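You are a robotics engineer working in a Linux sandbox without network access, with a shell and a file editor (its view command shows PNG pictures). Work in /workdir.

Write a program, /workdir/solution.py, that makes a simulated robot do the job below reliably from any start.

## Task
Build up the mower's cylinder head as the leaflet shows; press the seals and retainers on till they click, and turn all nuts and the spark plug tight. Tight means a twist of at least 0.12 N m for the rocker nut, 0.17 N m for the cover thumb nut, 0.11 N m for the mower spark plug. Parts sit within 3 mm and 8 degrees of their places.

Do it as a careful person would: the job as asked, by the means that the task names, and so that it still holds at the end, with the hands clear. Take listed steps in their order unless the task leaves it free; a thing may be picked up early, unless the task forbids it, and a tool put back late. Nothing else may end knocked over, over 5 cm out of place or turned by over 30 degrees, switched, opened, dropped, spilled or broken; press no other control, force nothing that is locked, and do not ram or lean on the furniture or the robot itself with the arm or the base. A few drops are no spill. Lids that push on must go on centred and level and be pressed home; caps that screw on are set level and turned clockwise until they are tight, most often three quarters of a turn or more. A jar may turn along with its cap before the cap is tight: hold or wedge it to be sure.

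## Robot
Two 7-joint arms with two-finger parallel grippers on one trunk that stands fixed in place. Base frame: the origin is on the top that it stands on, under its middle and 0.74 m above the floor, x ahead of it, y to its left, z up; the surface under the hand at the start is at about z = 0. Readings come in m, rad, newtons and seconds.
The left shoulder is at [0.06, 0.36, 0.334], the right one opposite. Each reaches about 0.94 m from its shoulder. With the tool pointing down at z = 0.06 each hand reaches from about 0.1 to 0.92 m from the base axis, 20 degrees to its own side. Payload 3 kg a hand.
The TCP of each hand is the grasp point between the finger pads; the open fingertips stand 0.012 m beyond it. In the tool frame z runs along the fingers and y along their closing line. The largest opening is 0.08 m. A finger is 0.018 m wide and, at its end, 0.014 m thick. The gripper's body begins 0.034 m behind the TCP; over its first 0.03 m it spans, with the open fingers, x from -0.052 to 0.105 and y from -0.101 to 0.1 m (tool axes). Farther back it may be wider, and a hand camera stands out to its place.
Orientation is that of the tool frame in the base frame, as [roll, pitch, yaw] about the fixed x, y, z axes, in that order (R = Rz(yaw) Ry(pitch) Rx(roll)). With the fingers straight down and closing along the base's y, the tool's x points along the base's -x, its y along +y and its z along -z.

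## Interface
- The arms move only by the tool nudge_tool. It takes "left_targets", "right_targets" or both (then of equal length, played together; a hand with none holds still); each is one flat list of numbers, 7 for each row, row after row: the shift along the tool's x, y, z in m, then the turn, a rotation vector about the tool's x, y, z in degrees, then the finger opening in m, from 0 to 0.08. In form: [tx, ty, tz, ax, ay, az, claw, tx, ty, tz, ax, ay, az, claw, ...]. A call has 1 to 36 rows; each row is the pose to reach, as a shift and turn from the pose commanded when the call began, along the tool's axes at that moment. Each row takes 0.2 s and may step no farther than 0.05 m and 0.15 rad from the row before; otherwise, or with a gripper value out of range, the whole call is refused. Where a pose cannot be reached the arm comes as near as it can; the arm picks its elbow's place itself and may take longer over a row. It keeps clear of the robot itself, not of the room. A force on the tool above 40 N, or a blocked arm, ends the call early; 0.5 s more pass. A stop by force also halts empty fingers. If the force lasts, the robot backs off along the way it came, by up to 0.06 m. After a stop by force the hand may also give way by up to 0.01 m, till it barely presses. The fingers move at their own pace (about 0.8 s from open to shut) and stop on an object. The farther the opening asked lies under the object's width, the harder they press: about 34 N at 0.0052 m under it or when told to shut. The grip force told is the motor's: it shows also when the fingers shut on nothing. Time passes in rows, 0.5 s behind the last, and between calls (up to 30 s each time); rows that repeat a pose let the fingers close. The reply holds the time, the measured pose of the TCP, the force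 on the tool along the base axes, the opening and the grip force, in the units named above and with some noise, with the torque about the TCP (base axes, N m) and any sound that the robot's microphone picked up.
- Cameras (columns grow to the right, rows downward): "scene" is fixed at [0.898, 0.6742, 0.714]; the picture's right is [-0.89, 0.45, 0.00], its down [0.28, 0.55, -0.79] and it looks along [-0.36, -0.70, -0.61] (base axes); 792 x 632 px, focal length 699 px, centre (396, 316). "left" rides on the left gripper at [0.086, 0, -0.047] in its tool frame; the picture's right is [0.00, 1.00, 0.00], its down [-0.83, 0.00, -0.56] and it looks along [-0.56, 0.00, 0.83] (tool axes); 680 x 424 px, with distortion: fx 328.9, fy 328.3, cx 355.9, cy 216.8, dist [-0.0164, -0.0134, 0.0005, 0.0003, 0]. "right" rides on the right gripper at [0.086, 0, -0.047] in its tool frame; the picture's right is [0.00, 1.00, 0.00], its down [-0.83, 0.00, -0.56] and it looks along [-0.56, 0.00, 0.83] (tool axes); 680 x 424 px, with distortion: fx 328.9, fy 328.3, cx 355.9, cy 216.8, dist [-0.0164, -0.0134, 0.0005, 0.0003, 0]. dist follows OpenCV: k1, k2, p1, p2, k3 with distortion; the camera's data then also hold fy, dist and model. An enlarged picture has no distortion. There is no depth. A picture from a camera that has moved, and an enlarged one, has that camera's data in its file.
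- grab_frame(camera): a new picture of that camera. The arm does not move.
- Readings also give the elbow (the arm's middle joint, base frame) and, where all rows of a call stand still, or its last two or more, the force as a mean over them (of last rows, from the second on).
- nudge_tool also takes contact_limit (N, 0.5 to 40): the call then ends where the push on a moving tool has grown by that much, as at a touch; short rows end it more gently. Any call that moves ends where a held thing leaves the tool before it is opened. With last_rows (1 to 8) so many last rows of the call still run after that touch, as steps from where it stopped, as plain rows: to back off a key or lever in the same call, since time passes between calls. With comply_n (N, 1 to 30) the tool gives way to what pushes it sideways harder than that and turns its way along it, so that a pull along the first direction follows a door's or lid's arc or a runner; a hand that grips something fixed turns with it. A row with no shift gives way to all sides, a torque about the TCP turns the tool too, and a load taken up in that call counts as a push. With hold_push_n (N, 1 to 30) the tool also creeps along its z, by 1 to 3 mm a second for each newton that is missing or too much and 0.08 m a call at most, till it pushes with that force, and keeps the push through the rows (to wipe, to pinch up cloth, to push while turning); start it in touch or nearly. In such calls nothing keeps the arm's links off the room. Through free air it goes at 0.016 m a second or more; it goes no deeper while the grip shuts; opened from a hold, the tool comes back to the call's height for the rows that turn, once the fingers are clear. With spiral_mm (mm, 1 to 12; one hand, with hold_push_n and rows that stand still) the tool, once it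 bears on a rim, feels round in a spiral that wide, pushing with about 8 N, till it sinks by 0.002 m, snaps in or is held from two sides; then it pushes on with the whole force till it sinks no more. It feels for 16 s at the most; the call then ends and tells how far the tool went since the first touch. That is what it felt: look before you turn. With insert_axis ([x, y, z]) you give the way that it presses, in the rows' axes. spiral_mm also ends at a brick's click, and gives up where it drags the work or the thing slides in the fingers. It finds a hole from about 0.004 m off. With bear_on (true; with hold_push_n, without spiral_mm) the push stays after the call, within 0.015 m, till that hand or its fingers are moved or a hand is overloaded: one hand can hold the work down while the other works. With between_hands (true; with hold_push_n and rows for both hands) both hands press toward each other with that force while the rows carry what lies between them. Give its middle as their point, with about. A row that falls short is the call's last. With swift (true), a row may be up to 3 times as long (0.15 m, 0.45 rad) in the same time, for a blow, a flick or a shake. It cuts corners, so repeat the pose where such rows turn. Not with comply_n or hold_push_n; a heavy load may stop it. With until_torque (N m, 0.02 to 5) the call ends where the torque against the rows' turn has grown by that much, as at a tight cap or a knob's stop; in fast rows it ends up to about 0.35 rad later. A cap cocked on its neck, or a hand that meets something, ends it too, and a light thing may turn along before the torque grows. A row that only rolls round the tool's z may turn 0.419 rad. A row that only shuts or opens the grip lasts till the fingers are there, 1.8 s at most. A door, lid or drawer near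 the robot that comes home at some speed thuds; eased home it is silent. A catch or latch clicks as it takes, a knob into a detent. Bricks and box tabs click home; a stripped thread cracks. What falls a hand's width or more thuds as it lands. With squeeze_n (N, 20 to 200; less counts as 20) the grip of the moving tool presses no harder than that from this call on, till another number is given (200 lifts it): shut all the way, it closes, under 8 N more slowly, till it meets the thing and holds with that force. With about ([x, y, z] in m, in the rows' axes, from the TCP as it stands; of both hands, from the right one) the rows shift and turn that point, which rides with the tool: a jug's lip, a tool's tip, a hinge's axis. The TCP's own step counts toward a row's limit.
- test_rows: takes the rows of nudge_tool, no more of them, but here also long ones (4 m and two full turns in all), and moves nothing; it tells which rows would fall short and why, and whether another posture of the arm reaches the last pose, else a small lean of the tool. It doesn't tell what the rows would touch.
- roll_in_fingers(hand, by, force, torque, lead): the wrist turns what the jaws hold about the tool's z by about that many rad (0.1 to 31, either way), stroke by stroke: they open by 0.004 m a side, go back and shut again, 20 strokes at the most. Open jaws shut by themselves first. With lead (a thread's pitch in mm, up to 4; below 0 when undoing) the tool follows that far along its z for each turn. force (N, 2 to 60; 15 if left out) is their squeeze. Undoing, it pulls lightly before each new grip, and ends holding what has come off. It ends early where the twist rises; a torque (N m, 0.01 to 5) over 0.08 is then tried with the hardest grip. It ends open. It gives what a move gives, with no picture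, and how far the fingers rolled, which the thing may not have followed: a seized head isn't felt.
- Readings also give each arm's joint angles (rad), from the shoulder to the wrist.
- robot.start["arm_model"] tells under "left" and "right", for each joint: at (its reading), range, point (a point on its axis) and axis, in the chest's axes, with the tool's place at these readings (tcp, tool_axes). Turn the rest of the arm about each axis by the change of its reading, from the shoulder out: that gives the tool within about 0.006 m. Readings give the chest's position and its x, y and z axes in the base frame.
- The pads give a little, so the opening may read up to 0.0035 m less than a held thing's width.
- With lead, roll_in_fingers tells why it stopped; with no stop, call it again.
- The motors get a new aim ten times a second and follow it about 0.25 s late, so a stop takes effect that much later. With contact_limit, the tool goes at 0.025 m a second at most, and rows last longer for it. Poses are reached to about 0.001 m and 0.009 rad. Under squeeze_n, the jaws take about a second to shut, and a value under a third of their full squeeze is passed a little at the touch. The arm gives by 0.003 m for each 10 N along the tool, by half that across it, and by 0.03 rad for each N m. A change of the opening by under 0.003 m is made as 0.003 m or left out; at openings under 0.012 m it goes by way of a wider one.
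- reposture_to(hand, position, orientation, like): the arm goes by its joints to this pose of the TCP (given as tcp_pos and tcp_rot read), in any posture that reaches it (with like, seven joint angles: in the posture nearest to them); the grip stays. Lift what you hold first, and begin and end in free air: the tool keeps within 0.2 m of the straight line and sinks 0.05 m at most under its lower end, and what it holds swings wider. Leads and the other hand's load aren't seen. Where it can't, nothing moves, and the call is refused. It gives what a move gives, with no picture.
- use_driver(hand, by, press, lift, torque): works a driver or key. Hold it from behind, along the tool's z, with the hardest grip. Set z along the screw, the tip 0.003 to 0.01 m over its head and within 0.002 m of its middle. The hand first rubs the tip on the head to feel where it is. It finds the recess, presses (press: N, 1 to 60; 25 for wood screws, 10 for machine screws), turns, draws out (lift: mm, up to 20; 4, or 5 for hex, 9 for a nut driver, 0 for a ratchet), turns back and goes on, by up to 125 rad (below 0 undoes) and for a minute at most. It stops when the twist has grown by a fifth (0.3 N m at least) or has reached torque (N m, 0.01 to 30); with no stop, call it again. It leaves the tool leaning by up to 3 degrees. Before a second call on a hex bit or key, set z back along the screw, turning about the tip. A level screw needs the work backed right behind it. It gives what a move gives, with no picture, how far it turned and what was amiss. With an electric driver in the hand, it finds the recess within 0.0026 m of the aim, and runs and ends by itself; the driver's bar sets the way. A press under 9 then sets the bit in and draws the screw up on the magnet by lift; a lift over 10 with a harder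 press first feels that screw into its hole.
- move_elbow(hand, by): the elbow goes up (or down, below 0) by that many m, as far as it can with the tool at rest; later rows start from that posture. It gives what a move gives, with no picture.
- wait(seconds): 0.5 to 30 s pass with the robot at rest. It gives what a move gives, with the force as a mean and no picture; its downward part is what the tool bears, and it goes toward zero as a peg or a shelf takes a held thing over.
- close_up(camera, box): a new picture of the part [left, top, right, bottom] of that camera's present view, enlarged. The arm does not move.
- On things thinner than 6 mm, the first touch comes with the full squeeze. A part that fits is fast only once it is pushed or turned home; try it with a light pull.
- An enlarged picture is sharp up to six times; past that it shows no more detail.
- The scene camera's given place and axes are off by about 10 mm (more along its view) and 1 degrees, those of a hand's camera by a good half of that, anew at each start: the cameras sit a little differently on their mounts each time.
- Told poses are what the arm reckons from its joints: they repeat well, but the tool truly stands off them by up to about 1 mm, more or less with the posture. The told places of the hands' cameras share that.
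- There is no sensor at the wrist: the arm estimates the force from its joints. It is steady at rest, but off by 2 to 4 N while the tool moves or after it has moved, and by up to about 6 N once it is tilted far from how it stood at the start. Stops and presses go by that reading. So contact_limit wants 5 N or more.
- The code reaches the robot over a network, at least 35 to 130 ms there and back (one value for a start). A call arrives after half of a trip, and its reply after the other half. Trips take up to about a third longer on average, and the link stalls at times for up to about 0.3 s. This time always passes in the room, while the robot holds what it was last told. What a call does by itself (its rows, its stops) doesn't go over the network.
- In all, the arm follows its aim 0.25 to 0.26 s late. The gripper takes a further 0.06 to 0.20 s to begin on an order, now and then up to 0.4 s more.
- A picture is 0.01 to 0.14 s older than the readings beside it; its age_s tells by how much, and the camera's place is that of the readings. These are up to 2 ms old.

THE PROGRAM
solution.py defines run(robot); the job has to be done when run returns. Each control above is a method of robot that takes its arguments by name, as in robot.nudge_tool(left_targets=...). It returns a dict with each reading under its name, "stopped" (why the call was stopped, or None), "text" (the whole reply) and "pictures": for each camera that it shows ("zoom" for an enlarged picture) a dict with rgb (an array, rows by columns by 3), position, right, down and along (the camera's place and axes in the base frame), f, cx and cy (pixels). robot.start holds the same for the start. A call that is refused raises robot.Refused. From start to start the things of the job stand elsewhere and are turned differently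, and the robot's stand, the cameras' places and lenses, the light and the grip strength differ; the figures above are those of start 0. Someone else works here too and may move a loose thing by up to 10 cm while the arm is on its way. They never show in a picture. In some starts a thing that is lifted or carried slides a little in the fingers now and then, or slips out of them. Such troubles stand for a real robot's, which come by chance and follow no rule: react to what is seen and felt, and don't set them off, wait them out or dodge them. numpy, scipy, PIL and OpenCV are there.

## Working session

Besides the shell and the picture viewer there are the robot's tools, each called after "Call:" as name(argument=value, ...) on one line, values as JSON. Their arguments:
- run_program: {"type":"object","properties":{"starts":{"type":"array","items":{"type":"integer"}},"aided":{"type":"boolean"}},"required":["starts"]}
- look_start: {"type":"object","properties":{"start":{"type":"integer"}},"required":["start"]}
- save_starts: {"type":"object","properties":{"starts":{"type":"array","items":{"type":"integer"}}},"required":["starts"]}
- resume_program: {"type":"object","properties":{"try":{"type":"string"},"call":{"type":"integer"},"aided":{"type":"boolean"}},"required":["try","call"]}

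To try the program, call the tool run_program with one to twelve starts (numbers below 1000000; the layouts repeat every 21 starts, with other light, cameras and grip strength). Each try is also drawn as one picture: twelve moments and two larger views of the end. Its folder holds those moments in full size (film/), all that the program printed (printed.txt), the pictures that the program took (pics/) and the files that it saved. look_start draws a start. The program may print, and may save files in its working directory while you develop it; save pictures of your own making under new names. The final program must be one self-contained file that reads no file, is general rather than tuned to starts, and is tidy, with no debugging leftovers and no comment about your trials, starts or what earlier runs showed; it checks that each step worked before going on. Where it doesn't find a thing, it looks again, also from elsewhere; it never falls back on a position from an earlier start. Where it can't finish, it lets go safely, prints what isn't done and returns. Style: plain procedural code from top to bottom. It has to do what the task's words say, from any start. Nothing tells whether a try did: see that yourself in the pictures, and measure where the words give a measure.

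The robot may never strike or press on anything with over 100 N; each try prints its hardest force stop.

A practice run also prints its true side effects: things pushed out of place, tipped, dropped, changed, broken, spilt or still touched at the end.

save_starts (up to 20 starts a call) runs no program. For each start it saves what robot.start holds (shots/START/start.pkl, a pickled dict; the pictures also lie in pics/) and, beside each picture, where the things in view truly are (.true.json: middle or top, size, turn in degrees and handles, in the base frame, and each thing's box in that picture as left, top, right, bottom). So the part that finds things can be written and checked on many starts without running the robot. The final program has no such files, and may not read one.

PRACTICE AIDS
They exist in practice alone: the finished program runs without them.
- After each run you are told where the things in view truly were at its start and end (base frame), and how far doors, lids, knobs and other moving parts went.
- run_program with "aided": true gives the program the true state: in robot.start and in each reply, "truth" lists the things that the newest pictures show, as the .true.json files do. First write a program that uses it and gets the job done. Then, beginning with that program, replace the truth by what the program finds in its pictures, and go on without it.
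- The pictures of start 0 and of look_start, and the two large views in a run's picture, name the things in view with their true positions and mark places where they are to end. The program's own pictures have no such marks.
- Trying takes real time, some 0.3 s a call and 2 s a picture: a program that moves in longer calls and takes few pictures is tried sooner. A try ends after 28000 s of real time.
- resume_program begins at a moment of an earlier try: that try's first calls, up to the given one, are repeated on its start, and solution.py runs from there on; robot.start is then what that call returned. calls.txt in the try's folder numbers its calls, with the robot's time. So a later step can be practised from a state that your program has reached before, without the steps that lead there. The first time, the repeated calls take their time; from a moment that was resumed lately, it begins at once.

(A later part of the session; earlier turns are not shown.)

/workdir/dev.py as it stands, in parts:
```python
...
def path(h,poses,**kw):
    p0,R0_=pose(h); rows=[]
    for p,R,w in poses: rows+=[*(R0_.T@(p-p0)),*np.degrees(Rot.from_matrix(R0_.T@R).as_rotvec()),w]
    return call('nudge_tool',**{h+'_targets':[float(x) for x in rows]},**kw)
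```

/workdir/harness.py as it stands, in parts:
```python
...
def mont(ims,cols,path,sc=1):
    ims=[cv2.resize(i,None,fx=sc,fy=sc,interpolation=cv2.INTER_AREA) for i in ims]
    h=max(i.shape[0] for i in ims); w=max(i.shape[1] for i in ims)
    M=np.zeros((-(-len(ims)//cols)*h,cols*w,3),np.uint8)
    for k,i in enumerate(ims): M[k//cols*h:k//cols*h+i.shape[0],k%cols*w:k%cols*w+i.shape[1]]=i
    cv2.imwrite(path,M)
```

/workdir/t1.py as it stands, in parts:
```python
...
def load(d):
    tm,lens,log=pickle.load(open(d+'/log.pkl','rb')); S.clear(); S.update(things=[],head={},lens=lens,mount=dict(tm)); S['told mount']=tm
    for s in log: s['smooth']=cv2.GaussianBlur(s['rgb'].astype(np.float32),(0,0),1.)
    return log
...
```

```bash
cd /workdir; cat harness.py; cat solution.py; cat t2.py
```

```text
"""Development only: wraps the robot so that replies are logged, and replays such logs."""
import pickle, time, cv2, numpy as np, importlib.util, sys, os, traceback
def load(path='/workdir/prog.py'):
    spec=importlib.util.spec_from_file_location('prog',path); m=importlib.util.module_from_spec(spec); spec.loader.exec_module(m); return m
def pack(r):
    r=dict(r)
    if r.get('pictures'):
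        r['pictures']={k:dict(p,rgb=cv2.imencode('.png',np.ascontiguousarray(p['rgb']))[1]) for k,p in r['pictures'].items()}
    return r
def unpack(r):
    r=dict(r)
    if r.get('pictures'): r['pictures']={k:dict(p,rgb=cv2.imdecode(p['rgb'],1)) for k,p in r['pictures'].items()}
    return r
class Logged:
    def __init__(s,robot):
        s._r=robot; s.start=robot.start; s.Refused=robot.Refused; s._f=open('replies.pkl','wb'); s.n=0; s.clock=0; s.last=robot.start
        pickle.dump(('start',{},pack(robot.start)),s._f)
    def __getattr__(s,name):
        def f(**kw):
            try: r=getattr(s._r,name)(**kw)
            except s.Refused as e:
                pickle.dump((name,kw,{'refused':str(e)}),s._f); s._f.flush(); raise
            s.n+=1; s.clock=r.get('clock',s.clock); s.last=r
            pickle.dump((name,kw,pack(r)),s._f); s._f.flush(); return r
        return f
def records(d):
    f=open(os.path.join(d,'replies.pkl'),'rb')
    while True:
        try: yield pickle.load(f)
        except EOFError: return
class End(BaseException): pass
class Replay:
    class Refused(Exception): pass
    def __init__(s,d):
        s._it=records(d); s.start=unpack(next(s._it)[2]); s.n=0; s.clock=0; s.last=s.start
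    def __getattr__(s,name):
        def f(**kw):
            try: n,k,r=next(s._it)
            except StopIteration: raise End('log ends')
            if n!=name: raise End(f'diverged at call {s.n+1}: log has {n}, program asks {name}')
            if 'refused' in r: raise s.Refused(r['refused'])
            s.n+=1; s.clock=r.get('clock',s.clock); s.last=unpack(r); return s.last
        return f
def overlay(P,shot,kind,frame,others=(),text='',k=1):
    im=cv2.resize(np.ascontiguousarray(shot['rgb'][:,:,::-1]),None,fx=k,fy=k,interpolation=cv2.INTER_CUBIC) if k!=1 else np.ascontiguousarray(shot['rgb'][:,:,::-1])
    pts,al,w=P.outline(shot,kind,frame,others)
    if len(pts):
        px,n=P.drawn(shot,frame,pts,al); off,tr=P.nearest_edges(shot,px,n,2.5)
        for a,o,t in zip(px,off,tr): cv2.circle(im,tuple(int(round(q)) for q in (a+.5)*k-.5),2,(0,255,0) if t>0 and abs(o)<2 else (0,0,255),-1)
    cv2.putText(im,text,(4,22),0,0.75,(0,255,255),2)
    return im
def mont(ims,cols,path,sc=1):
    ims=[cv2.resize(i,None,fx=sc,fy=sc,interpolation=cv2.INTER_AREA) for i in ims]
    h=max(i.shape[0] for i in ims); w=max(i.shape[1] for i in ims)
    M=np.zeros((-(-len(ims)//cols)*h,cols*w,3),np.uint8)
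    for k,i in enumerate(ims): M[k//cols*h:k//cols*h+i.shape[0],k%cols*w:k%cols*w+i.shape[1]]=i
    cv2.imwrite(path,M)
import sys; sys.path.insert(0,'/workdir')
import harness, numpy as np, pickle
from numpy.linalg import inv
def run(robot):
    P=harness.load(); robot=harness.Logged(robot); P.begin(robot); S=P.state; log=[]
    def pic(h,tag,pts=None,**kw):
        s=P.picture(h,pts); s.pop('smooth'); s['tag']=tag; s['truth']=robot.last.get('truth'); s.update(kw); log.append(s); return s
    try:
        P.use('left'); P.look_down('left',430,0,500,32); s=pic('left','first')
        # rough head from the dark base plate and light deck
        sh=dict(s); sh['smooth']=P.cv2.GaussianBlur(s['rgb'].astype(np.float32),(0,0),1.)
        g=P.pose(420,0,85); pts,al,w=P.outline(sh,'head',g); px,n=P.drawn(sh,g,pts,al); d,sc=P.slide(sh,px,n,w,100)
        k=P.pixel_scale(sh,g); H,m=P.fit([sh],'head',P.pose(420+d[1]/k,d[0]/k,85),(10,10,0,0,0,3),8); print('head',H[:3,3].round(1),m)
        for h in P.HANDS:
            P.use(h); sg=P.SIDE[h]
            for dist,yaw,tilt in ((260,0,34),(185,0,0),(190,45,10),(185,-50,3),(230,-100,20),(185,-150,5)):
                P.travel(h,P.aim(h,H[:3,3]+[10,0,0],dist,yaw*sg,tilt),80,height=200); P.act('wait',seconds=.5)
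                pic(h,'cal',P.apply(H,[[-65,-65,0],[-65,65,0],[0,95,0],[0,-95,0],[65,65,0],[65,-65,0],[110,0,-25],[-30,30,50],[-30,-30,50],[0,30,50],[0,-30,50]]),head=H)
            P.look_down(h,380,H[1,3]+290*sg,440); pic(h,'survey'); P.look_down(h,540,H[1,3]+230*sg,440); pic(h,'survey')
            names=['stem seal','valve spring','spring retainer','guide plate','rocker arm','rocker nut','pushrod'] if h=='left' else ['cork gasket','rocker cover','cover thumb nut']
            kinds=dict(zip(['stem seal','valve spring','spring retainer','guide plate','rocker arm','rocker nut','pushrod','cork gasket','rocker cover','cover thumb nut'],['seal','spring','retainer','plate','rocker','rocker nut','rack','gasket','cover','thumb nut']))
            T=[t for s in log[-2:] for t in s['truth']]+robot.start['truth']
            for nme in names:
                c=[np.array(t['centre'])*1000 for t in T if t['name']==nme]
                if not c: continue
                c=min(c,key=lambda q:np.linalg.norm(q[:2]-H[:2,3]-[20,0]))
                P.look_down(h,c[0],c[1],330); pic(h,'near',kind=kinds[nme],at=c)
                pic(h,'zoom',P.around(kinds[nme],P.pose(c[0],c[1],0),35 if nme=='pushrod' else 12),kind=kinds[nme],at=c)
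    finally:
        pickle.dump((S['told mount'],S['lens'],log),open('log.pkl','wb'))
from t1 import *
N=dict(zip(['stem seal','valve spring','spring retainer','guide plate','rocker arm','rocker nut','cork gasket','rocker cover','cover thumb nut'],['seal','spring','retainer','plate','rocker','rocker nut','gasket','cover','thumb nut']))
import collections
def setup(d):
    log=load(d); s=log[0]; H=log[1]['head']
    for h in P.HANDS:
        C=[s for s in log if s['tag']=='cal' and s['hand']==h]
        f,m=P.fit(C,'head',H,(10,10,5,0,0,3),15,mount_spread=(5,5,5,.7,.7,.7)); S['head'][h],m2=P.fit(C,'head',f,(10,10,5,0,0,3),3,mount_spread=(5,5,5,.7,.7,.7))
    g=P.best_yaw(s,'leaflet',P.pose(295,0,0,0,63),range(-16,17,2),90); f,m=P.fit([s],'leaflet',g,(40,40,0,0,0,0),90,pivot=P.pose(295,0,0)); S['leaflet'],m=P.fit([s],'leaflet',f,(5,5,0,0,2,2),0,pivot=P.pose(*f[:3,3],P.yaw_of(f)))
    return log
    
if __name__=='__main__':
  good=collections.defaultdict(list); bad=collections.defaultdict(list); ims=[]
  for d in sorted(glob.glob('runs/019*')):
    log=setup(d); T={}; S['fixed']=[dict(kind='leaflet',pose=S['leaflet'])]
    for s in log:
        for t in s['truth']:
            if t['name'] in N: T[(N[t['name']],*t['centre'][:2])]=np.array(t['centre'][:2])*1000
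    S['trace']=[]; t=time.time(); P.scan([s for s in log if s['tag']=='survey']); print(d,round(time.time()-t,1),dict(collections.Counter(t['kind'] for t in S['things'])))
    for t in S['things']:
        if t['kind'] in('thumb nut','rack'): T[(t['kind'],*t['pose'][:2,3].round())]=t['pose'][:2,3]
    n0=collections.Counter(t['kind'] for t in S['things'])
    for i,s in enumerate(log):
        if s['tag']=='near':
            t=time.time(); P.scan([s]); dt=time.time()-t; n=collections.Counter(t['kind'] for t in S['things'])
            if n!=n0: print('   ',i,s['kind'],'more',dict(n-n0),'less',dict(n0-n)); n0=n
    for k,f,sc,m,s in S['trace']:
        e=min([np.linalg.norm(c-f[:2,3]) for q,c in T.items() if q[0]==k]+[99])
        (good if e<6 else bad)[k].append((sc,m,e))
        if (e<6 and sc*m<.5) or (e>=6 and sc*m>.3 and not (k=='thumb nut' and any(q[0]=='rocker nut' and np.linalg.norm(c-f[:2,3])<14 for q,c in T.items()))):
            im=harness.overlay(P,s,k,f,k=3); u,v=(P.project(s,f[:3,3])*3).astype(int); im=cv2.copyMakeBorder(im,200,200,200,200,0)[max(v,0):v+400,max(u,0):u+400].copy(); cv2.putText(im,f'{k} {sc:.2f} {m:.2f} e{e:.0f}',(3,20),0,.7,(0,255,255),2); ims.append(im)
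  print(dt,len(ims)); np.set_printoptions(precision=2,suppress=True); harness.mont(ims[:24],6,'pics/a.png',.6)
  for k in good: print(k,len(good[k]),np.min(good[k],0),np.max(good[k],0),'| bad',len(bad[k]),np.max(bad[k],0) if bad[k] else '')
```

```bash
cd /workdir; cat t1.py t3.py; cat dev.py; ls shots | head -30; ls runs/018_start0; cat runs/018_start0/printed.txt | head -60
```

```text
import harness,pickle,sys,glob,time,numpy as np,cv2
P=harness.load(); S=P.state
def load(d):
    tm,lens,log=pickle.load(open(d+'/log.pkl','rb')); S.clear(); S.update(things=[],head={},lens=lens,mount=dict(tm)); S['told mount']=tm
    for s in log: s['smooth']=cv2.GaussianBlur(s['rgb'].astype(np.float32),(0,0),1.)
    return log
if __name__=='__main__':
  ims=[]
  for d in sorted(glob.glob('runs/019*')):
    log=load(d); s=log[0]; tint=P.tints(s)
    t=time.time(); g=P.best_yaw(s,'leaflet',P.pose(295,0,0,0,63),range(-16,17,2),90); f,m=P.fit([s],'leaflet',g,(40,40,0,0,0,0),90,pivot=P.pose(295,0,0)); f,m=P.fit([s],'leaflet',f,(5,5,0,0,2,2),0,pivot=P.pose(*f[:3,3],P.yaw_of(f))); print(f[:3,3].round(),P.yaw_of(f),P.angle_between(f,np.eye(4)),m,time.time()-t); ims.append(harness.overlay(P,s,'leaflet',f,text=f'{m:.2f}'))
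    for k in ('head',):
        t=time.time(); c=P.candidates(s,tint,k,(200,650,-300,300)); print(d,k,[(f[:2,3].round(),round(P.yaw_of(f)),round(float(sc),2)) for f,sc in c],round(time.time()-t,2))
        f,m=P.fit([s],k,c[0][0],(8,8,0,0,0,4),8); ims.append(harness.overlay(P,s,k,f,text=f'{k} {m:.2f}'))
        if k=='head': H=f
    for h in P.HANDS:
        C=[s for s in log if s['tag']=='cal' and s['hand']==h]; t=time.time()
        f,m=P.fit(C,'head',H,(10,10,5,0,0,3),15,mount_spread=(5,5,5,.7,.7,.7)); 
        f2,m2=P.fit(C,'head',f,(10,10,5,0,0,3),3,mount_spread=(5,5,5,.7,.7,.7)); dm=np.linalg.inv(S['told mount'][h])@S['mount'][h]
        print(h,f[:3,3].round(2),round(m,2),f2[:3,3].round(2),round(P.yaw_of(f2),2),round(m2,2),dm[:3,3].round(2),P.turn_of(dm).round(2),round(time.time()-t,1))
        print('    single',[ (P.fit([s],'head',f2,(2,2,2,0,0,0))[0][:3,3]-f2[:3,3]).round(2).tolist() for s in C])
        if d.endswith('5') and h=='left': ims+=[harness.overlay(P,s,'head',f2) for s in C]
  harness.mont(ims,4,'pics/a.png',.55)
from t2 import *
from numpy.linalg import inv
ims=[]
for d in sorted(glob.glob('runs/019*')):
    log=setup(d); S['fixed']=[dict(kind='leaflet',pose=S['leaflet'])]
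    P.scan([s for s in log if s['tag']=='survey']); R=[t for t in S['things'] if t['kind']=='rack'][0]['pose']
    sh=[s for s in log if s['hand']=='left' and s['tag'] in('survey','near','zoom') and np.linalg.norm(P.eye_of(s)[:2,3]-R[:2,3])<220 and (s['tag']!='zoom' or s['kind']=='rack')]
    R,m=P.fit(sh,'rack',R,(3,3,1,0,0,3)); print(d,len(sh),R[:3,3].round(1),round(m,2)); O=[dict(kind='rack',pose=R)]
    for k,y,z in (('pushrod',-49,8),('pushrod',-7,8),('plug',47.5,26)):
        f,m=P.fit(sh,k,R@P.pose(0,y,z),(2,2,1.5,2,2,0),2,others=O); q=inv(R)@f; print('   ',k,q[:3,3].round(1),P.apply(q,[0,0,32 if k!='plug' else 14]).round(1),P.turn_of(q).round(1),round(m,2))
        if k=='plug': ims+=[harness.overlay(P,s,k,f,O,k=1) for s in sh if s['tag']=='zoom']
# old pictures
import vis
xl,xr=pickle.load(open('cal.pkl','rb'))
def old(p):
    p=dict(p); f=P.camera_pose(p); c=f@P.small([*xl[:3]*1000,*np.degrees(xl[3:6])]); T=np.eye(4); T[:3,:3]=p['R']; T[:3,3]=p['tcp']*1000; S['mount']['left']=inv(T)@c
    p.update(tool=T,opening=p.get('w',.08)*1000,smooth=cv2.GaussianBlur(p['rgb'].astype(np.float32),(0,0),1.)); return p
L=pickle.load(open('runs/004_start0/log.pkl','rb'))
for p in L: p['off']=-.5
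E=[vis.elev(L[i],vis.campose(L[i],xl[:6]),[.3733,.375,0],.025,(.03,.1),1.4e-4) for i in (38,39)]
L=pickle.load(open('runs/018_start0/log.pkl','rb')); p=L[0]; p['off']=-.5
L2=pickle.load(open('runs/017_start0/log.pkl','rb'))
H=P.pose(415.83,-60.12,85.5,.3)
for p,z in ((L[0],-36),(L[1],-36),(L2[4],-29),(L2[3],-20)):
    s=old(p); f,m=P.fit([s],'plug',H@P.pose(94,0,z),(.3,.3,5,0,0,0),6,others=[dict(kind='head',pose=H)]); print((inv(H)@f)[:3,3].round(1),m); ims.append(harness.overlay(P,s,'plug',f,[dict(kind='head',pose=H)]))
harness.mont(ims+E,4,'pics/a.png',.65)
import numpy as np, pickle, time, cv2
from scipy.spatial.transform import Rotation as Rot
R0=np.diag([-1.,1,-1])
class S: robot=None; last={}; log=[]
def init(robot):
    S.robot=robot; S.last=dict(robot.start); S.log=[]
def call(name,**kw):
    t=time.time()
    r=getattr(S.robot,name)(**kw)
    S.last.update({k:v for k,v in r.items() if k!='pictures'})
    r['wall']=time.time()-t
    return r
def pose(h):
    return np.array(S.last[h+'_tcp_pos']), Rot.from_euler('xyz',S.last[h+'_tcp_rot']).as_matrix()
def ori(yaw=0,tilt=0,side=0):
    return Rot.from_euler('z',yaw,degrees=True).as_matrix()@R0@Rot.from_euler('yx',[tilt,side],degrees=True).as_matrix()
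def goto(h,p,R=None,w=None,step=0.045,hold=0,**kw):
    p0,Rc=pose(h)
    if R is None: R=Rc
    if w is None: w=S.last[h+'_gripper_width']
    d=Rc.T@(np.array(p)-p0); rv=Rot.from_matrix(Rc.T@R).as_rotvec()
    n=int(max(1,np.ceil(np.linalg.norm(d)/step),np.ceil(np.linalg.norm(rv)/0.14)))
    rows=[]
    for i in list(range(1,n+1))+[n]*hold:
        rows+=[float(x) for x in list(d*i/n)+list(np.degrees(rv)*i/n)+[min(0.08,w)]]
    return call('nudge_tool',**{h+'_targets':rows},**kw)
def view(h,target,dist,yaw,tilt,side=0,w=0.08):
    R=ori(yaw,tilt,side)
    cam=np.array(target)-R@np.array([-0.56,0,0.83])*dist
    return goto(h,cam-R@np.array([0.086,0,-0.047]),R,w)
def zoom(cam,box):
    return call('close_up',camera=cam,box=[float(b) for b in box])['pictures']['zoom']
def brief(r,h='left'):
    return ' '.join(f'{k.replace(h+"_","")}={r[k]}' for k in r if k in('clock','stopped') or (k.startswith(h) and 'elbow' not in k and 'joint' not in k))+f' wall={r["wall"]:.1f}'
def snap(h,box=None,tag=''):
    p=call('grab_frame',camera=h)['pictures'][h] if box is None else zoom(h,box)
    p=dict(p); p['tcp'],p['R']=pose(h); p['tag']=tag; p['hand']=h; p['w']=S.last[h+'_gripper_width']; p['q']=S.last[h+'_joint angles']
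    S.log.append(p); return p
def box(c,v,k):
    c=min(max(c,340/k),680-340/k); v=min(max(v,212/k),424-212/k); return [max(0,c-340/k),max(0,v-212/k),min(680,c+340/k),min(424,v+212/k)]
def settle(t=0.5): return call('wait',seconds=t)
def save(): pickle.dump(S.log,open('log.pkl','wb'))
def rz(a):
    c,s=np.cos(a),np.sin(a); return np.array([[c,-s,0],[s,c,0],[0,0,1.]])
SKIP=('text','truth','pictures','wall','clock','chest position','chest axes','mean force')
def show(t,r,h='left'):
    ex={k:v for k,v in r.items() if k not in SKIP and not k.startswith(('left_','right_')) and 'joints allow' not in k and v is not None}
    print(t,r['clock'],(np.array(r[h+'_tcp_pos'])*1000).round(1),r[h+'_tcp_rot'],'F',r[h+'_ft_force'],'M',r[h+'_moment'],'w',r[h+'_gripper_width'],r[h+'_grasp_force'],ex or '')
    return r
def rel(h,d,w,n=1,hold=0,**kw):
    R=pose(h)[1]; d=R.T@np.array(d,float); rows=[]
    for i in list(range(1,n+1))+[n]*hold: rows+=[float(x) for x in d*i/n]+[0,0,0,w]
    return call('nudge_tool',**{h+'_targets':rows},**kw)
def exact(h,p,R,w,tol=0.0003):
    for i in range(3):
        r=goto(h,p,R,w,hold=2)
        if np.linalg.norm(pose(h)[0]-p)<tol: break
    return r
H0=np.array([.41583,-.06012,.0855]); HY=0.005
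def hp(u,v,z): return H0+rz(HY)@np.array([u,v,z])
def truth(names):
    T=call('grab_frame',camera='scene')['truth']
    for t in T:
        if any(n in t['name'] for n in names): print('   truth',t['name'],t['centre'],t['yaw'],t['tilt'],t['foot_top_z'])
def pick(h,xy,ztip,yaw,wopen,wshut=0.0,tag='',**kw):
    R=ori(yaw); p=np.array([xy[0],xy[1],ztip+0.012])
    goto(h,[*pose(h)[0][:2],0.22],None,None); goto(h,[xy[0],xy[1],0.22],R,wopen); goto(h,p+[0,0,.04],R,wopen); show('down',exact(h,p,R,wopen),h)
    snap(h,box(345,340,2.6),tag+' open')
    show('shut',rel(h,[0,0,0],wshut,hold=4,**kw),h)
    snap(h,box(345,340,2.6),tag+' shut')
    show('lift',rel(h,[0,0,0.2-ztip],wshut,n=6),h)
def setdown(h,uv,zentry,zseat,tip,yaw,wopen,tag,w=0.0,lim=6):
    R=ori(yaw); off=tip+0.012
    goto(h,hp(*uv,.13+max(0,off-.03)),R,w)
    show('hover',exact(h,hp(*uv,zentry+off+.004),R,w),h); snap(h,box(345,340,2.6),tag+' hover')
    d=zentry+.004-zseat+0.003
    r=show('desc',rel(h,[0,0,-d],w,n=int(d/.005)+1,contact_limit=lim),h); print('   bottom at',round((pose(h)[0][2]-H0[2]-off)*1000,1)); snap(h,box(345,340,2.6),tag+' desc')
    if pose(h)[0][2]-H0[2]-off>zseat+.004:
        show('spiral',rel(h,[0,0,0],w,n=3,hold_push_n=8,spiral_mm=3),h); print('   bottom at',round((pose(h)[0][2]-H0[2]-off)*1000,1))
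    if wopen: show('open',rel(h,[0,0,0],wopen,hold=2),h)
def press(h,uv,ztop,yaw,tag,w=0.009):
    R=ori(yaw)
    goto(h,hp(*uv,ztop+.012+.005),R); exact(h,hp(*uv,ztop+.012+.005),R,w); 
    show('touch',rel(h,[0,0,-.015],w,n=4,contact_limit=6),h); print('   top at',round((pose(h)[0][2]-H0[2]-.012)*1000,1)); snap(h,box(345,340,2.6),tag+' touch')
    for i in range(12):
        r=show('press',rel(h,[0,0,-.0016],w,n=1,hold=1),h)
        if r.get('heard') or r['stopped'] or r[h+'_ft_force'][2]>33: break
    show('up',rel(h,[0,0,.07],w,n=3),h)
def turn(h,deg,w,n=1,hold=0,dz=0,pre=0,**kw):
    rows=[]
    for i in [0]*pre+list(range(1,n+1))+[n]*hold: rows+=[0,0,dz*i/n,0,0,deg*i/n,w]
    return call('nudge_tool',**{h+'_targets':[float(x) for x in rows]},**kw)
def tr(name,h='left',zmin=.06):
    T=call('grab_frame',camera=h)['truth']
    return [(t['yaw'],t['foot_top_z'][0]) for t in T if name in t['name'] and t['centre'][2]>zmin]
def sh(t,r,x='',h='left'):
    print(t,r['clock'],(np.array(r[h+'_tcp_pos'])*1000).round(1),'yaw %.1f'%((np.degrees(r[h+'_tcp_rot'][2]))%360-180),'q7',r[h+'_joint angles'][6],'F',r[h+'_ft_force'],'M',r[h+'_moment'],'w',r[h+'_gripper_width'],r.get('heard',''),(r['stopped'] or '')[:70],x,'wall %.1f'%r['wall'],flush=True)
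    return r
def T(name,h='right'):
    return [(t['centre'],t['yaw'],t['tilt'],t['foot_top_z']) for t in call('grab_frame',camera=h)['truth'] if name in t['name'] and t['centre'][2]>.045]
def path(h,poses,**kw):
    p0,R0_=pose(h); rows=[]
    for p,R,w in poses: rows+=[*(R0_.T@(p-p0)),*np.degrees(Rot.from_matrix(R0_.T@R).as_rotvec()),w]
    return call('nudge_tool',**{h+'_targets':[float(x) for x in rows]},**kw)
0
1
10
11
12
13
14
15
16
17
18
19
2
3
4
5
6
7
8
9
calls.txt
film
film.png
log.pkl
pics
printed.txt
solution.py
[] []
first 287.7 [509.4 -60.5 104.5] yaw -40.1 q7 0.106 F [-1.0, -5.0, -1.1] M [0.22, 0.09, 0.37] w 0.0119   [] wall 3.8
s0 294.8 [511.1 -61.6 104.4] yaw -40.1 q7 0.113 F [4.6, -9.8, -1.7] M [0.23, 0.08, 0.14] w 0.0115   [] wall 16.8
s1 300.7 [509.4 -60.4 104.2] yaw -39.8 q7 0.124 F [-1.8, -0.1, 2.8] M [0.4, 0.03, 0.17] w 0.0119   [] wall 7.4
s2 306.8 [510.  -60.8 103.2] yaw -40.3 q7 0.113 F [0.2, -5.7, -1.2] M [0.44, 0.16, 0.05] w 0.0119   [] wall 13.6
s3 312.5 [509.8 -61.  103.4] yaw -40.4 q7 0.12 F [0.2, -3.3, -2.3] M [0.53, 0.1, 0.16] w 0.0119   [] wall 9.1
s4 318.6 [510.2 -61.1 103.4] yaw -40.2 q7 0.117 F [3.3, -6.1, -1.0] M [0.46, 0.05, 0.05] w 0.0119   [] wall 14.9
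s5 324.5 [509.7 -60.7 102.8] yaw -40.4 q7 0.12 F [-2.3, -3.2, -0.7] M [0.49, 0.0, 0.09] w 0.0119   [] wall 7.2
s6 330.5 [510.  -60.9 102.8] yaw -39.9 q7 0.131 F [1.7, -6.8, 0.4] M [0.25, -0.05, 0.21] w 0.0119   [] wall 15.3
s7 337.0 [508.9 -60.1 102.4] yaw -39.9 q7 0.127 F [-0.9, -3.0, 3.7] M [0.47, 0.04, 0.04] w 0.0119   [] wall 8.2
s8 343.1 [510.3 -61.1 100.8] yaw -40.4 q7 0.124 F [2.0, -8.5, 0.4] M [0.38, -0.17, 0.09] w 0.0119   [] wall 14.3
s9 350.3 [509.8 -60.7 102.3] yaw -39.7 q7 0.138 F [2.5, -3.9, -0.2] M [0.29, -0.19, 0.12] w 0.0119   [] wall 8.2
s10 356.4 [510.  -60.7 101.3] yaw -39.9 q7 0.136 F [3.7, -7.1, -1.5] M [0.4, 0.22, 0.22] w 0.0119   [] wall 14.2
s11 363.6 [509.4 -60.2 101.5] yaw -40.2 q7 0.127 F [-0.1, -4.5, -0.3] M [0.62, 0.09, 0.0] w 0.0119   [] wall 7.8
s12 369.7 [509.9 -61.  100.7] yaw -40.2 q7 0.131 F [3.4, -6.6, -0.8] M [0.38, 0.0, 0.03] w 0.0115   [] wall 14.0
s13 376.1 [509.9 -60.8 100.4] yaw -40.5 q7 0.133 F [1.7, -3.4, -0.3] M [0.43, -0.14, 0.11] w 0.0115   [] wall 7.6
s14 382.4 [509.7 -60.6 100.5] yaw -40.0 q7 0.14 F [2.1, -6.4, -0.3] M [0.4, -0.06, -0.09] w 0.0119   [] wall 14.8
s15 388.4 [509.5 -60.6 100.5] yaw -40.4 q7 0.14 F [-0.4, -0.7, 1.1] M [0.61, 0.09, 0.16] w 0.0119   [] wall 7.4
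s16 394.7 [509.6 -60.6 100.4] yaw -39.9 q7 0.145 F [3.2, -2.7, 1.2] M [0.44, 0.16, 0.16] w 0.0119   [] wall 13.8
s17 400.4 [510.  -61.  100.5] yaw -40.2 q7 0.143 F [0.7, -1.7, 2.2] M [0.48, 0.06, 0.11] w 0.0115   [] wall 7.1
s18 406.5 [509.6 -60.6  99.7] yaw -39.8 q7 0.15 F [1.9, -3.1, 2.9] M [0.46, 0.1, 0.19] w 0.0119   [] wall 14.2
s19 412.9 [509.9 -60.7  99.1] yaw -39.8 q7 0.152 F [0.8, -2.2, 2.2] M [0.58, 0.03, 0.05] w 0.0119   [] wall 7.6
s20 419.0 [509.4 -60.3  98.6] yaw -40.0 q7 0.15 F [0.5, -2.6, 0.5] M [0.42, 0.12, 0.29] w 0.0123   [] wall 13.8
s21 426.2 [509.9 -60.7  98.9] yaw -40.0 q7 0.152 F [0.4, -2.7, 1.1] M [0.47, 0.05, 0.2] w 0.0119   [] wall 7.9
s22 432.3 [509.5 -60.4  98. ] yaw -39.8 q7 0.155 F [2.8, -6.6, 0.3] M [0.36, 0.08, 0.21] w 0.0123   [] wall 13.1
s23 440.1 [510.2 -61.1  98.1] yaw -39.7 q7 0.157 F [3.0, -4.5, 1.8] M [0.4, 0.0, 0.19] w 0.0119   [] wall 8.2
s24 446.1 [509.8 -60.7  97.6] yaw -39.8 q7 0.155 F [0.6, -6.1, 0.7] M [0.5, 0.17, 0.22] w 0.0123   [] wall 13.7
s25 452.7 [510.  -60.9  97.1] yaw -40.0 q7 0.154 F [-0.3, -3.8, 1.9] M [0.54, 0.03, 0.1] w 0.0123   [] wall 7.1
s26 458.8 [509.1 -60.1  97.5] yaw -40.1 q7 0.154 F [-1.2, -3.8, 1.4] M [0.54, 0.0, 0.12] w 0.0123   [] wall 13.4
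s27 464.8 [509.9 -60.9  97.1] yaw -40.6 q7 0.147 F [1.7, -5.4, 0.4] M [0.52, 0.02, 0.09] w 0.0123   [] wall 7.5
s28 470.8 [509.7 -60.8  97. ] yaw -39.6 q7 0.159 F [4.4, -5.8, -0.9] M [0.37, 0.19, 0.34] w 0.0123   [] wall 13.7
s29 476.6 [510.  -61.1  97.3] yaw -40.3 q7 0.159 F [0.0, -2.1, 1.7] M [0.44, -0.02, 0.23] w 0.0123   [] wall 7.3
tohex 482.1 [510.3 -60.1  77.6] yaw 30.2 q7 0.834 F [0.9, -0.6, 1.4] M [0.13, 0.03, 0.17] w 0.036    wall 3.3
shut 483.1 [509.9 -59.8  77.6] yaw 30.2 q7 0.834 F [-0.6, 1.1, 1.9] M [0.23, -0.01, 0.19] w 0.0231   [] wall 2.1
hex 484.1 [509.9 -59.8  77.6] yaw 25.2 q7 0.798 F [1.0, -0.4, 0.6] M [0.33, 0.01, 0.31] w 0.0231   [] wall 2.0
hex 484.9 [510.  -59.9  77.5] yaw 20.0 q7 0.763 F [-0.5, 1.1, 2.4] M [0.15, -0.01, 0.54] w 0.0231   [] wall 1.7
hex 485.8 [509.7 -59.9  77.8] yaw 14.7 q7 0.724 F [2.9, -1.9, -0.9] M [0.18, 0.07, 0.31] w 0.0231   [] wall 1.7
hex 486.6 [510.2 -59.9  77.8] yaw 9.9 q7 0.684 F [1.8, -3.3, 0.9] M [0.25, 0.0, 0.07] w 0.0227   [] wall 2.1
hex 487.5 [510.  -60.   77.8] yaw 5.0 q7 0.644 F [2.8, -4.4, 1.6] M [0.31, 0.02, 0.11] w 0.0224   [] wall 2.4
hex 488.4 [509.7 -60.1  77.8] yaw -0.3 q7 0.595 F [3.8, -5.6, 1.6] M [0.41, 0.07, -0.09] w 0.0217   [] wall 2.0
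hex 489.2 [509.8 -60.1  77.9] yaw -5.3 q7 0.548 F [3.3, -6.8, 1.0] M [0.35, -0.06, -0.08] w 0.021   [] wall 1.9
hex 490.1 [509.4 -60.2  77.8] yaw -9.9 q7 0.503 F [0.9, -5.1, 2.4] M [0.26, 0.13, 0.09] w 0.0203   [] wall 2.1
hex 491.0 [509.9 -60.3  77.8] yaw -14.4 q7 0.454 F [0.7, -8.3, 1.4] M [0.37, 0.09, 0.43] w 0.0203   [] wall 2.0
hex 491.9 [509.2 -60.2  77.7] yaw -19.9 q7 0.394 F [0.7, -11.1, 1.3] M [0.42, 0.0, 0.5] w 0.021   [] wall 2.0
hex 492.7 [509.5 -60.3  77.7] yaw -24.9 q7 0.337 F [-0.6, -9.6, 1.9] M [0.51, 0.17, 0.63] w 0.0217   [] wall 2.0
hex 493.6 [509.5 -60.4  77.6] yaw -30.1 q7 0.274 F [-0.5, -9.7, 2.7] M [0.29, -0.02, 0.62] w 0.0224   [] wall 1.8
hex 494.4 [509.5 -60.4  77.4] yaw -35.4 q7 0.209 F [-1.5, -13.1, 1.4] M [0.38, 0.01, 0.55] w 0.0227   [] wall 1.9
hex 495.3 [509.2 -59.9  77.3] yaw -40.4 q7 0.148 F [-0.8, -14.3, 1.2] M [0.47, 0.18, 0.43] w 0.0231   [] wall 1.8
0.029 0.12 [(False, 0.08), (True, -0.24), (True, 0.11)] [([0.415, -0.14, 0.109], 101.0, 0, [0.093, 0.125])]
0.029 0.16 [(True, 0.13), (False, -0.11), (True, 0.17)] [([0.415, -0.14, 0.109], 102.0, 0, [0.093, 0.125])]
0.029 0.2 [(False, 0.05), (False, 0.0), (False, 0.05)] [([0.415, -0.14, 0.109], 102.0, 0, [0.093, 0.125])]
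0.029 0.24 [(False, -0.03), (False, 0.06), (False, 0.03)] [([0.415, -0.14, 0.109], 103.0, 0, [0.093, 0.125])]
0.029 0.28 [(False, -0.18), (False, -0.03), (False, 0.05)] [([0.415, -0.14, 0.109], 104.0, 0, [0.093, 0.125])]
0.029 0.32 [(False, -0.06), (False, -0.07), (False, -0.11)] [([0.415, -0.14, 0.109], 104.0, 0, [0.093, 0.125])]
0 0.12 [(True, -0.04), (True, 0.09), (True, 0.08)] [([0.415, -0.14, 0.109], 104.0, 0, [0.093, 0.125])]
0 0.16 [(True, 0.03), (True, -0.05), (True, -0.08)] [([0.415, -0.14, 0.109], 105.0, 0, [0.093, 0.125])]
0 0.2 [(True, 0.05), (True, 0.03), (True, 0.04)] [([0.415, -0.14, 0.109], 103.0, 0, [0.093, 0.125])]
0 0.24 [(True, -0.02), (False, 0.05), (True, 0.04)] [([0.415, -0.14, 0.109], 100.0, 0, [0.093, 0.125])]
0 0.28 [(False, -0.03), (True, 0.07), (False, 0.08)] [([0.415, -0.14, 0.109], 95.0, 0, [0.093, 0.125])]
0 0.32 [(False, 0.08), (False, 0.03), (True, 0.14)] [([0.415, -0.14, 0.109], 92.0, 0, [0.093, 0.125])]
```

View /workdir/start0/pics/000_scene.png

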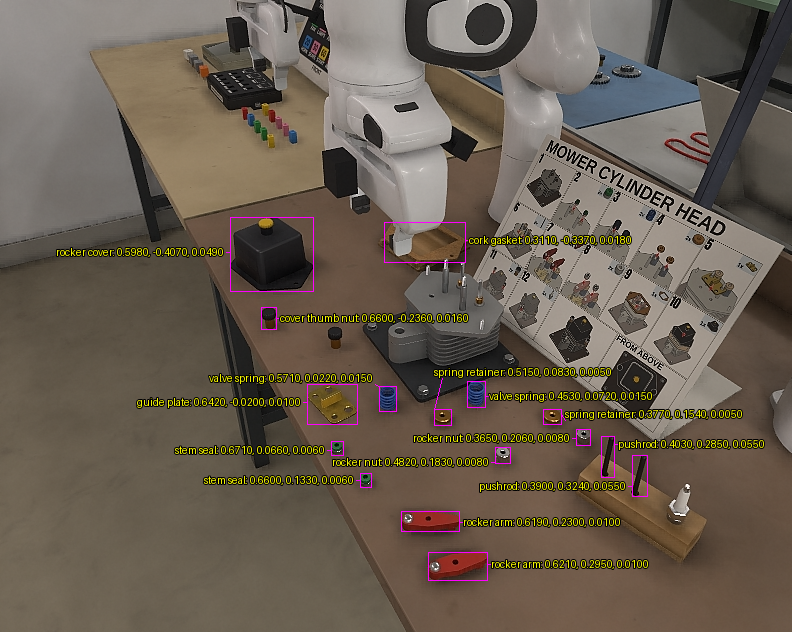

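```bash
cd /workdir; for r in 010 016 017 018; do echo "=== $r"; cat runs/${r}_start0/solution.py | cut -c1-260; done; ls runs
```

```text
=== 010
import sys; sys.path.insert(0,'/workdir')
from dev import *
def run(robot):
    init(robot)
    h='left'
    try:
        snap(h,box(345,300,1.6),'rocker held')
        setdown(h,(0,-.026),.061,.040,.0043,0,.030,'rocker'); rel(h,[0,0,.07],.030,n=3)
        truth(['rocker arm'])
        snap(h,box(345,200,2),'rocker')
        pick(h,(.4822,.1825),0.005,-30,0.034,tag='nut')
        setdown(h,(0,-.026),.061,.056,.0043,0,0,'nut')
        truth(['rocker nut'])
    finally: save()
=== 016
import sys; sys.path.insert(0,'/workdir')
from dev import *
import dev
def T(name,h='right'):
    return [(t['centre'],t['yaw'],t['tilt'],t['foot_top_z']) for t in call('grab_frame',camera=h)['truth'] if name in t['name']]
def run(robot):
    init(robot); h='right'
    dev.H0[:]=[.41583,-.061,.085]
    try:
        goto('left',[.45,.38,.35],ori(0))
        g=np.array([.3114,-.3371,0])+rz(.202)@[.054,0,.0165+.012]; R=ori(90+11.57)
        goto(h,g+[0,0,.2],R,.024); goto(h,g+[0,0,.04],R,.024); sh('down',exact(h,g,R,.024),h=h); snap(h,None,'g open')
        sh('shut',rel(h,[0,0,0],0,hold=2),h=h); snap(h,None,'g shut'); sh('lift',rel(h,[0,0,.2],0,n=6),T('gasket'),h=h)
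        R=ori(90.3)
        for du,dv in [(0,0),(.0013,0),(0,.0013),(-.002,0)]:
            goto(h,hp(.054,0,.11),R,0); goto(h,hp(.054+du,dv,.04),R,0)
            sh('hover',exact(h,hp(.054+du,dv,.0235+.012),R,0),T('gasket'),h=h); snap(h,None,'g hover')
            sh('drop',rel(h,[0,0,0],.024,hold=1),T('gasket'),h=h); snap(h,None,'g drop')
            if du==-.002 and T('gasket')[0][3][0]<.09: break
            z=T('gasket')[0][0][2]-.085-.0015
            goto(h,hp(.054,0,.0235+.012),R,.024)
            sh('redown',goto(h,hp(.054,0,z+.012),R,.024,step=.005,contact_limit=8),h=h)
            sh('shut',rel(h,[0,0,0],0,hold=2),T('gasket'),h=h); rel(h,[0,0,.03],0,n=2)
        else:
            exact(h,hp(.054,0,.0235+.012),R,0); sh('drop',rel(h,[0,0,0],.024,hold=1),T('gasket'),h=h)
        rel(h,[0,0,.12],.024,n=3)
        c=np.array([.5988,-.4074,.081+.012]); R=ori(90+14.2)
        goto(h,c+[0,0,.15],R,.04); goto(h,c+[0,0,.04],R,.04); sh('down',exact(h,c,R,.04),h=h); snap(h,None,'c open')
        sh('shut',rel(h,[0,0,0],0,hold=2),T('rocker cover'),h=h); snap(h,None,'c shut'); sh('lift',rel(h,[0,0,.18],0,n=6),T('rocker cover'),h=h)
        R=ori(90.3); goto(h,hp(0,0,.093+.09),R,0); snap(h,None,'c high')
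        sh('hover',exact(h,hp(0,0,.093+.021),R,0),T('rocker cover'),h=h); snap(h,None,'c hover'); snap(h,box(345,100,2.2),'c hover')
        sh('desc',rel(h,[0,0,-.022],0,n=5,contact_limit=6),T('rocker cover'),h=h)
        if pose(h)[0][2]>.085+.093+.008: sh('spiral',rel(h,[0,0,0],0,n=3,hold_push_n=8,spiral_mm=3),T('rocker cover'),h=h)
        sh('open',rel(h,[0,0,0],.04,hold=1),T('rocker cover'),h=h); rel(h,[0,0,.08],.04,n=3); snap(h,None,'c done')
        pick(h,(.6598,-.237),.022,45,.04,tag='thumb')
        setdown(h,(0,-.08),.017,.013,.022,90,0,'thumb'); print(T('thumb'))
    finally: save()
=== 017
import sys; sys.path.insert(0,'/workdir')
from dev import *
import dev
def run(robot):
    init(robot); h='right'
    dev.H0[:]=[.41583,-.061,.085]
    try:
        settle()
        sh('first',turn(h,35,0,n=2),T('thumb'),h)
        turn(h,0,.03); p=hp(0,-.08,.034+.012); sh('low',goto(h,p,ori(90),.03,step=.003,contact_limit=8),h=h)
        for s in (1,-1):
            sh('probe',turn(h,s*80,.03,n=20,until_torque=.4),h=h); goto(h,p,ori(90),.03)
        for k in range(40):
            q=hp(0,-.08,.012+max(.034,.0146+.022-k*.0002))
            P=[(q,ori(90+35),.029)] if k else []
            if k==0: goto(h,q,ori(125),.029)
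            r=call('nudge_tool',right_targets=[float(x) for x in [0,0,0,0,0,0,0]+[x for i in (1,2,3) for x in (0,0,0,0,0,70*i/3,0)]+[0,0,0,0,0,70,.029]+[x for i in (2,1,0) for x in (0,0,.0002*(k<13),0,0,70*i/3,.029)]])
            if k%4==0 or k>27: sh(f'stroke{k}',r,T('thumb'),h)
        turn(h,0,0)
        M=[turn(h,3,0) for i in range(24)]; print([m['right_moment'][2] for m in M],[m['right_gripper_width'] for m in M],T('thumb'))
        turn(h,0,.029); turn(h,-72,.029,n=3)
        M=[turn(h,6,.029) for i in range(12)]; print([m['right_moment'][2] for m in M])
        rel(h,[0,-.02,.1],.029,n=3); goto(h,[.45,-.38,.35],ori(0),.08)
        h='left'; dev.H0[:]=[.41583,-.06012,.0855]
        c=np.array([.3733,.375,.074]); R=ori(0,35)
        goto(h,c+[0,0,.12],R,.03); snap(h,box(345,200,2),'plug above'); goto(h,c+[0,0,.04],R,.03); sh('down',exact(h,c,R,.03)); snap(h,box(345,300,1.8),'p open')
        sh('shut',rel(h,[0,0,0],0,hold=2),T('spark',h)); sh('lift',rel(h,[0,0,.16],0,n=6),T('spark',h)); snap(h,box(345,300,1.8),'p held')
        goto(h,hp(.094,0,.16),R,0); goto(h,hp(.094,0,.05),R,0); sh('hover',exact(h,hp(.094,0,-.020+.048),R,0),T('spark',h)); snap(h,box(345,300,1.8),'p hover')
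        sh('desc',rel(h,[0,0,-.02],0,n=5,contact_limit=6),T('spark',h)); snap(h,box(345,300,1.8),'p desc')
    finally: save()
=== 018
import sys; sys.path.insert(0,'/workdir')
from dev import *
import dev
def cone(h,p,a,b,tilt,w,step=8.4):
    n=int(np.ceil(abs(b-a)/step)); return [(p,ori(a+(b-a)*i/n,tilt),w) for i in range(1,n+1)]
def run(robot):
    init(robot); h='left'
    try:
        settle(); print(T('spark',h),T('spark','scene'))
        p=pose(h)[0]; sh('first',path(h,cone(h,p,0,-40,35,0)),T('spark',h))
        a=-40
        for k in range(30):
            p=hp(.094,0,.0189-min(k*.0003,.008))
            if k%2: 
                path(h,[(p,ori(-40,35),.02)]); r0=path(h,cone(h,p,-40,50,35,.02,23),swift=True)
                r=path(h,[(p,ori(50,35),0)]+cone(h,p,50,-40,35,0))
            else: r=path(h,[(p,ori(-40,35),.02)]+cone(h,p,-40,50,35,.02)+[(p,ori(50,35),0)]+cone(h,p,50,-40,35,0))
            t=T('spark',h); sh(f's{k}',r,t)
            if k>3 and t and last and abs(t[0][1]-last[0][1])<5: break
            last=t
        path(h,[(p,ori(-40,35),.036)]); path(h,cone(h,p,-40,30,35,.036)); snap(h,box(345,300,1.8),'seated')
        q=hp(.094,0,-.008); sh('tohex',goto(h,q,ori(30,40),.036,step=.004,contact_limit=8)); snap(h,box(345,300,1.8),'hex')
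        sh('shut',turn(h,0,0),T('spark',h)); snap(h,box(345,300,1.8),'hex')
        for a in range(30,-40,-5): sh('hex',path(h,cone(h,q,a,a-5,40,0)),T('spark',h))
        turn(h,0,.036); goto(h,q,ori(0,40),.036); rel(h,[.05,0,.1],.036,n=4); goto(h,[.45,.38,.35],ori(0))
        h='right'; dev.H0[:]=[.41583,-.061,.085]
        goto(h,hp(0,-.08,.14),ori(125),.029); q=hp(0,-.08,.046); exact(h,q,ori(125),.029)
        for w in (.029,0):
            for X in (.12,.16,.2,.24,.28,.32):
                o=[]
                for n in (3,3,8):
                    turn(h,0,w); r=turn(h,70,w,n=n,until_torque=X); o.append((bool(r['stopped']),r['right_moment'][2]))
                    turn(h,0,.029); goto(h,q,ori(125),.029)
                print(w,X,o,T('thumb'),flush=True)
        r=call('roll_in_fingers',hand=h,by=1.0,force=60,torque=.2,lead=1.0); show('roll',r,h); print(T('thumb'))
    finally: save()
002_start0
003_start0
004_start0
005_start0
006_start0
007_start0
008_start0
009_start0
010_start0
011_start0
012_start0
013_start0
014_start0
015_start0
015_start1
015_start2
015_start3
015_start4
015_start5
016_start0
017_start0
018_start0
019_start2
019_start5
019_start7
019_start9
```

```bash
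cd /workdir; ls shots/1 shots/1/pics; python3 -c "
import json
print(json.dumps(json.load(open('shots/1/pics/000_scene.true.json')))[:900])
"; python3 - <<'E'
import cv2, numpy as np, glob
ims=[]
for s in range(20):
    im=cv2.imread(glob.glob(f'/workdir/shots/{s}/pics/*scene.png')[0]); im=im[170:620,170:792].copy(); cv2.putText(im,str(s),(5,40),0,1.4,(0,255,255),3); ims.append(im)
import sys; sys.path.insert(0,'/workdir'); import harness
harness.mont(ims[:12],4,'/workdir/pics/a.png',.75); harness.mont(ims[12:],4,'/workdir/pics/b.png',.75)
E
```

```text
shots/1:
pics
start.pkl

shots/1/pics:
000_left.json
000_left.png
000_left.true.json
000_right.json
000_right.png
000_right.true.json
000_scene.json
000_scene.png
000_scene.true.json
{"time_s": 0.0, "things": [{"name": "valve spring", "centre": [0.592, 0.129, 0.015], "size": [0.025, 0.024, 0.03], "yaw": 84.0, "tilt": 0, "foot_top_z": [0.0, 0.03], "box": [384, 363, 401, 388]}, {"name": "pushrod", "centre": [0.393, 0.287, 0.055], "size": [0.006, 0.006, 0.094], "yaw": 100.0, "tilt": 2, "foot_top_z": [0.008, 0.102], "box": [564, 395, 576, 434]}, {"name": "rocker arm", "centre": [0.628, 0.331, 0.01], "size": [0.022, 0.07, 0.019], "yaw": 61.0, "tilt": 0, "foot_top_z": [0.0, 0.019], "box": [368, 487, 423, 516]}, {"name": "valve spring", "centre": [0.549, 0.298, 0.015], "size": [0.025, 0.024, 0.03], "yaw": 97.0, "tilt": 0, "foot_top_z": [0.0, 0.03], "box": [441, 451, 461, 480]}, {"name": "pushrod", "centre": [0.385, 0.329, 0.055], "size": [0.006, 0.006, 0.094], "yaw": 100.0, "tilt": 2, "foot_top_z": [0.008, 0.102], "box": [582, 420, 596, 458]}, {"name": "rocker arm", "centre
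```

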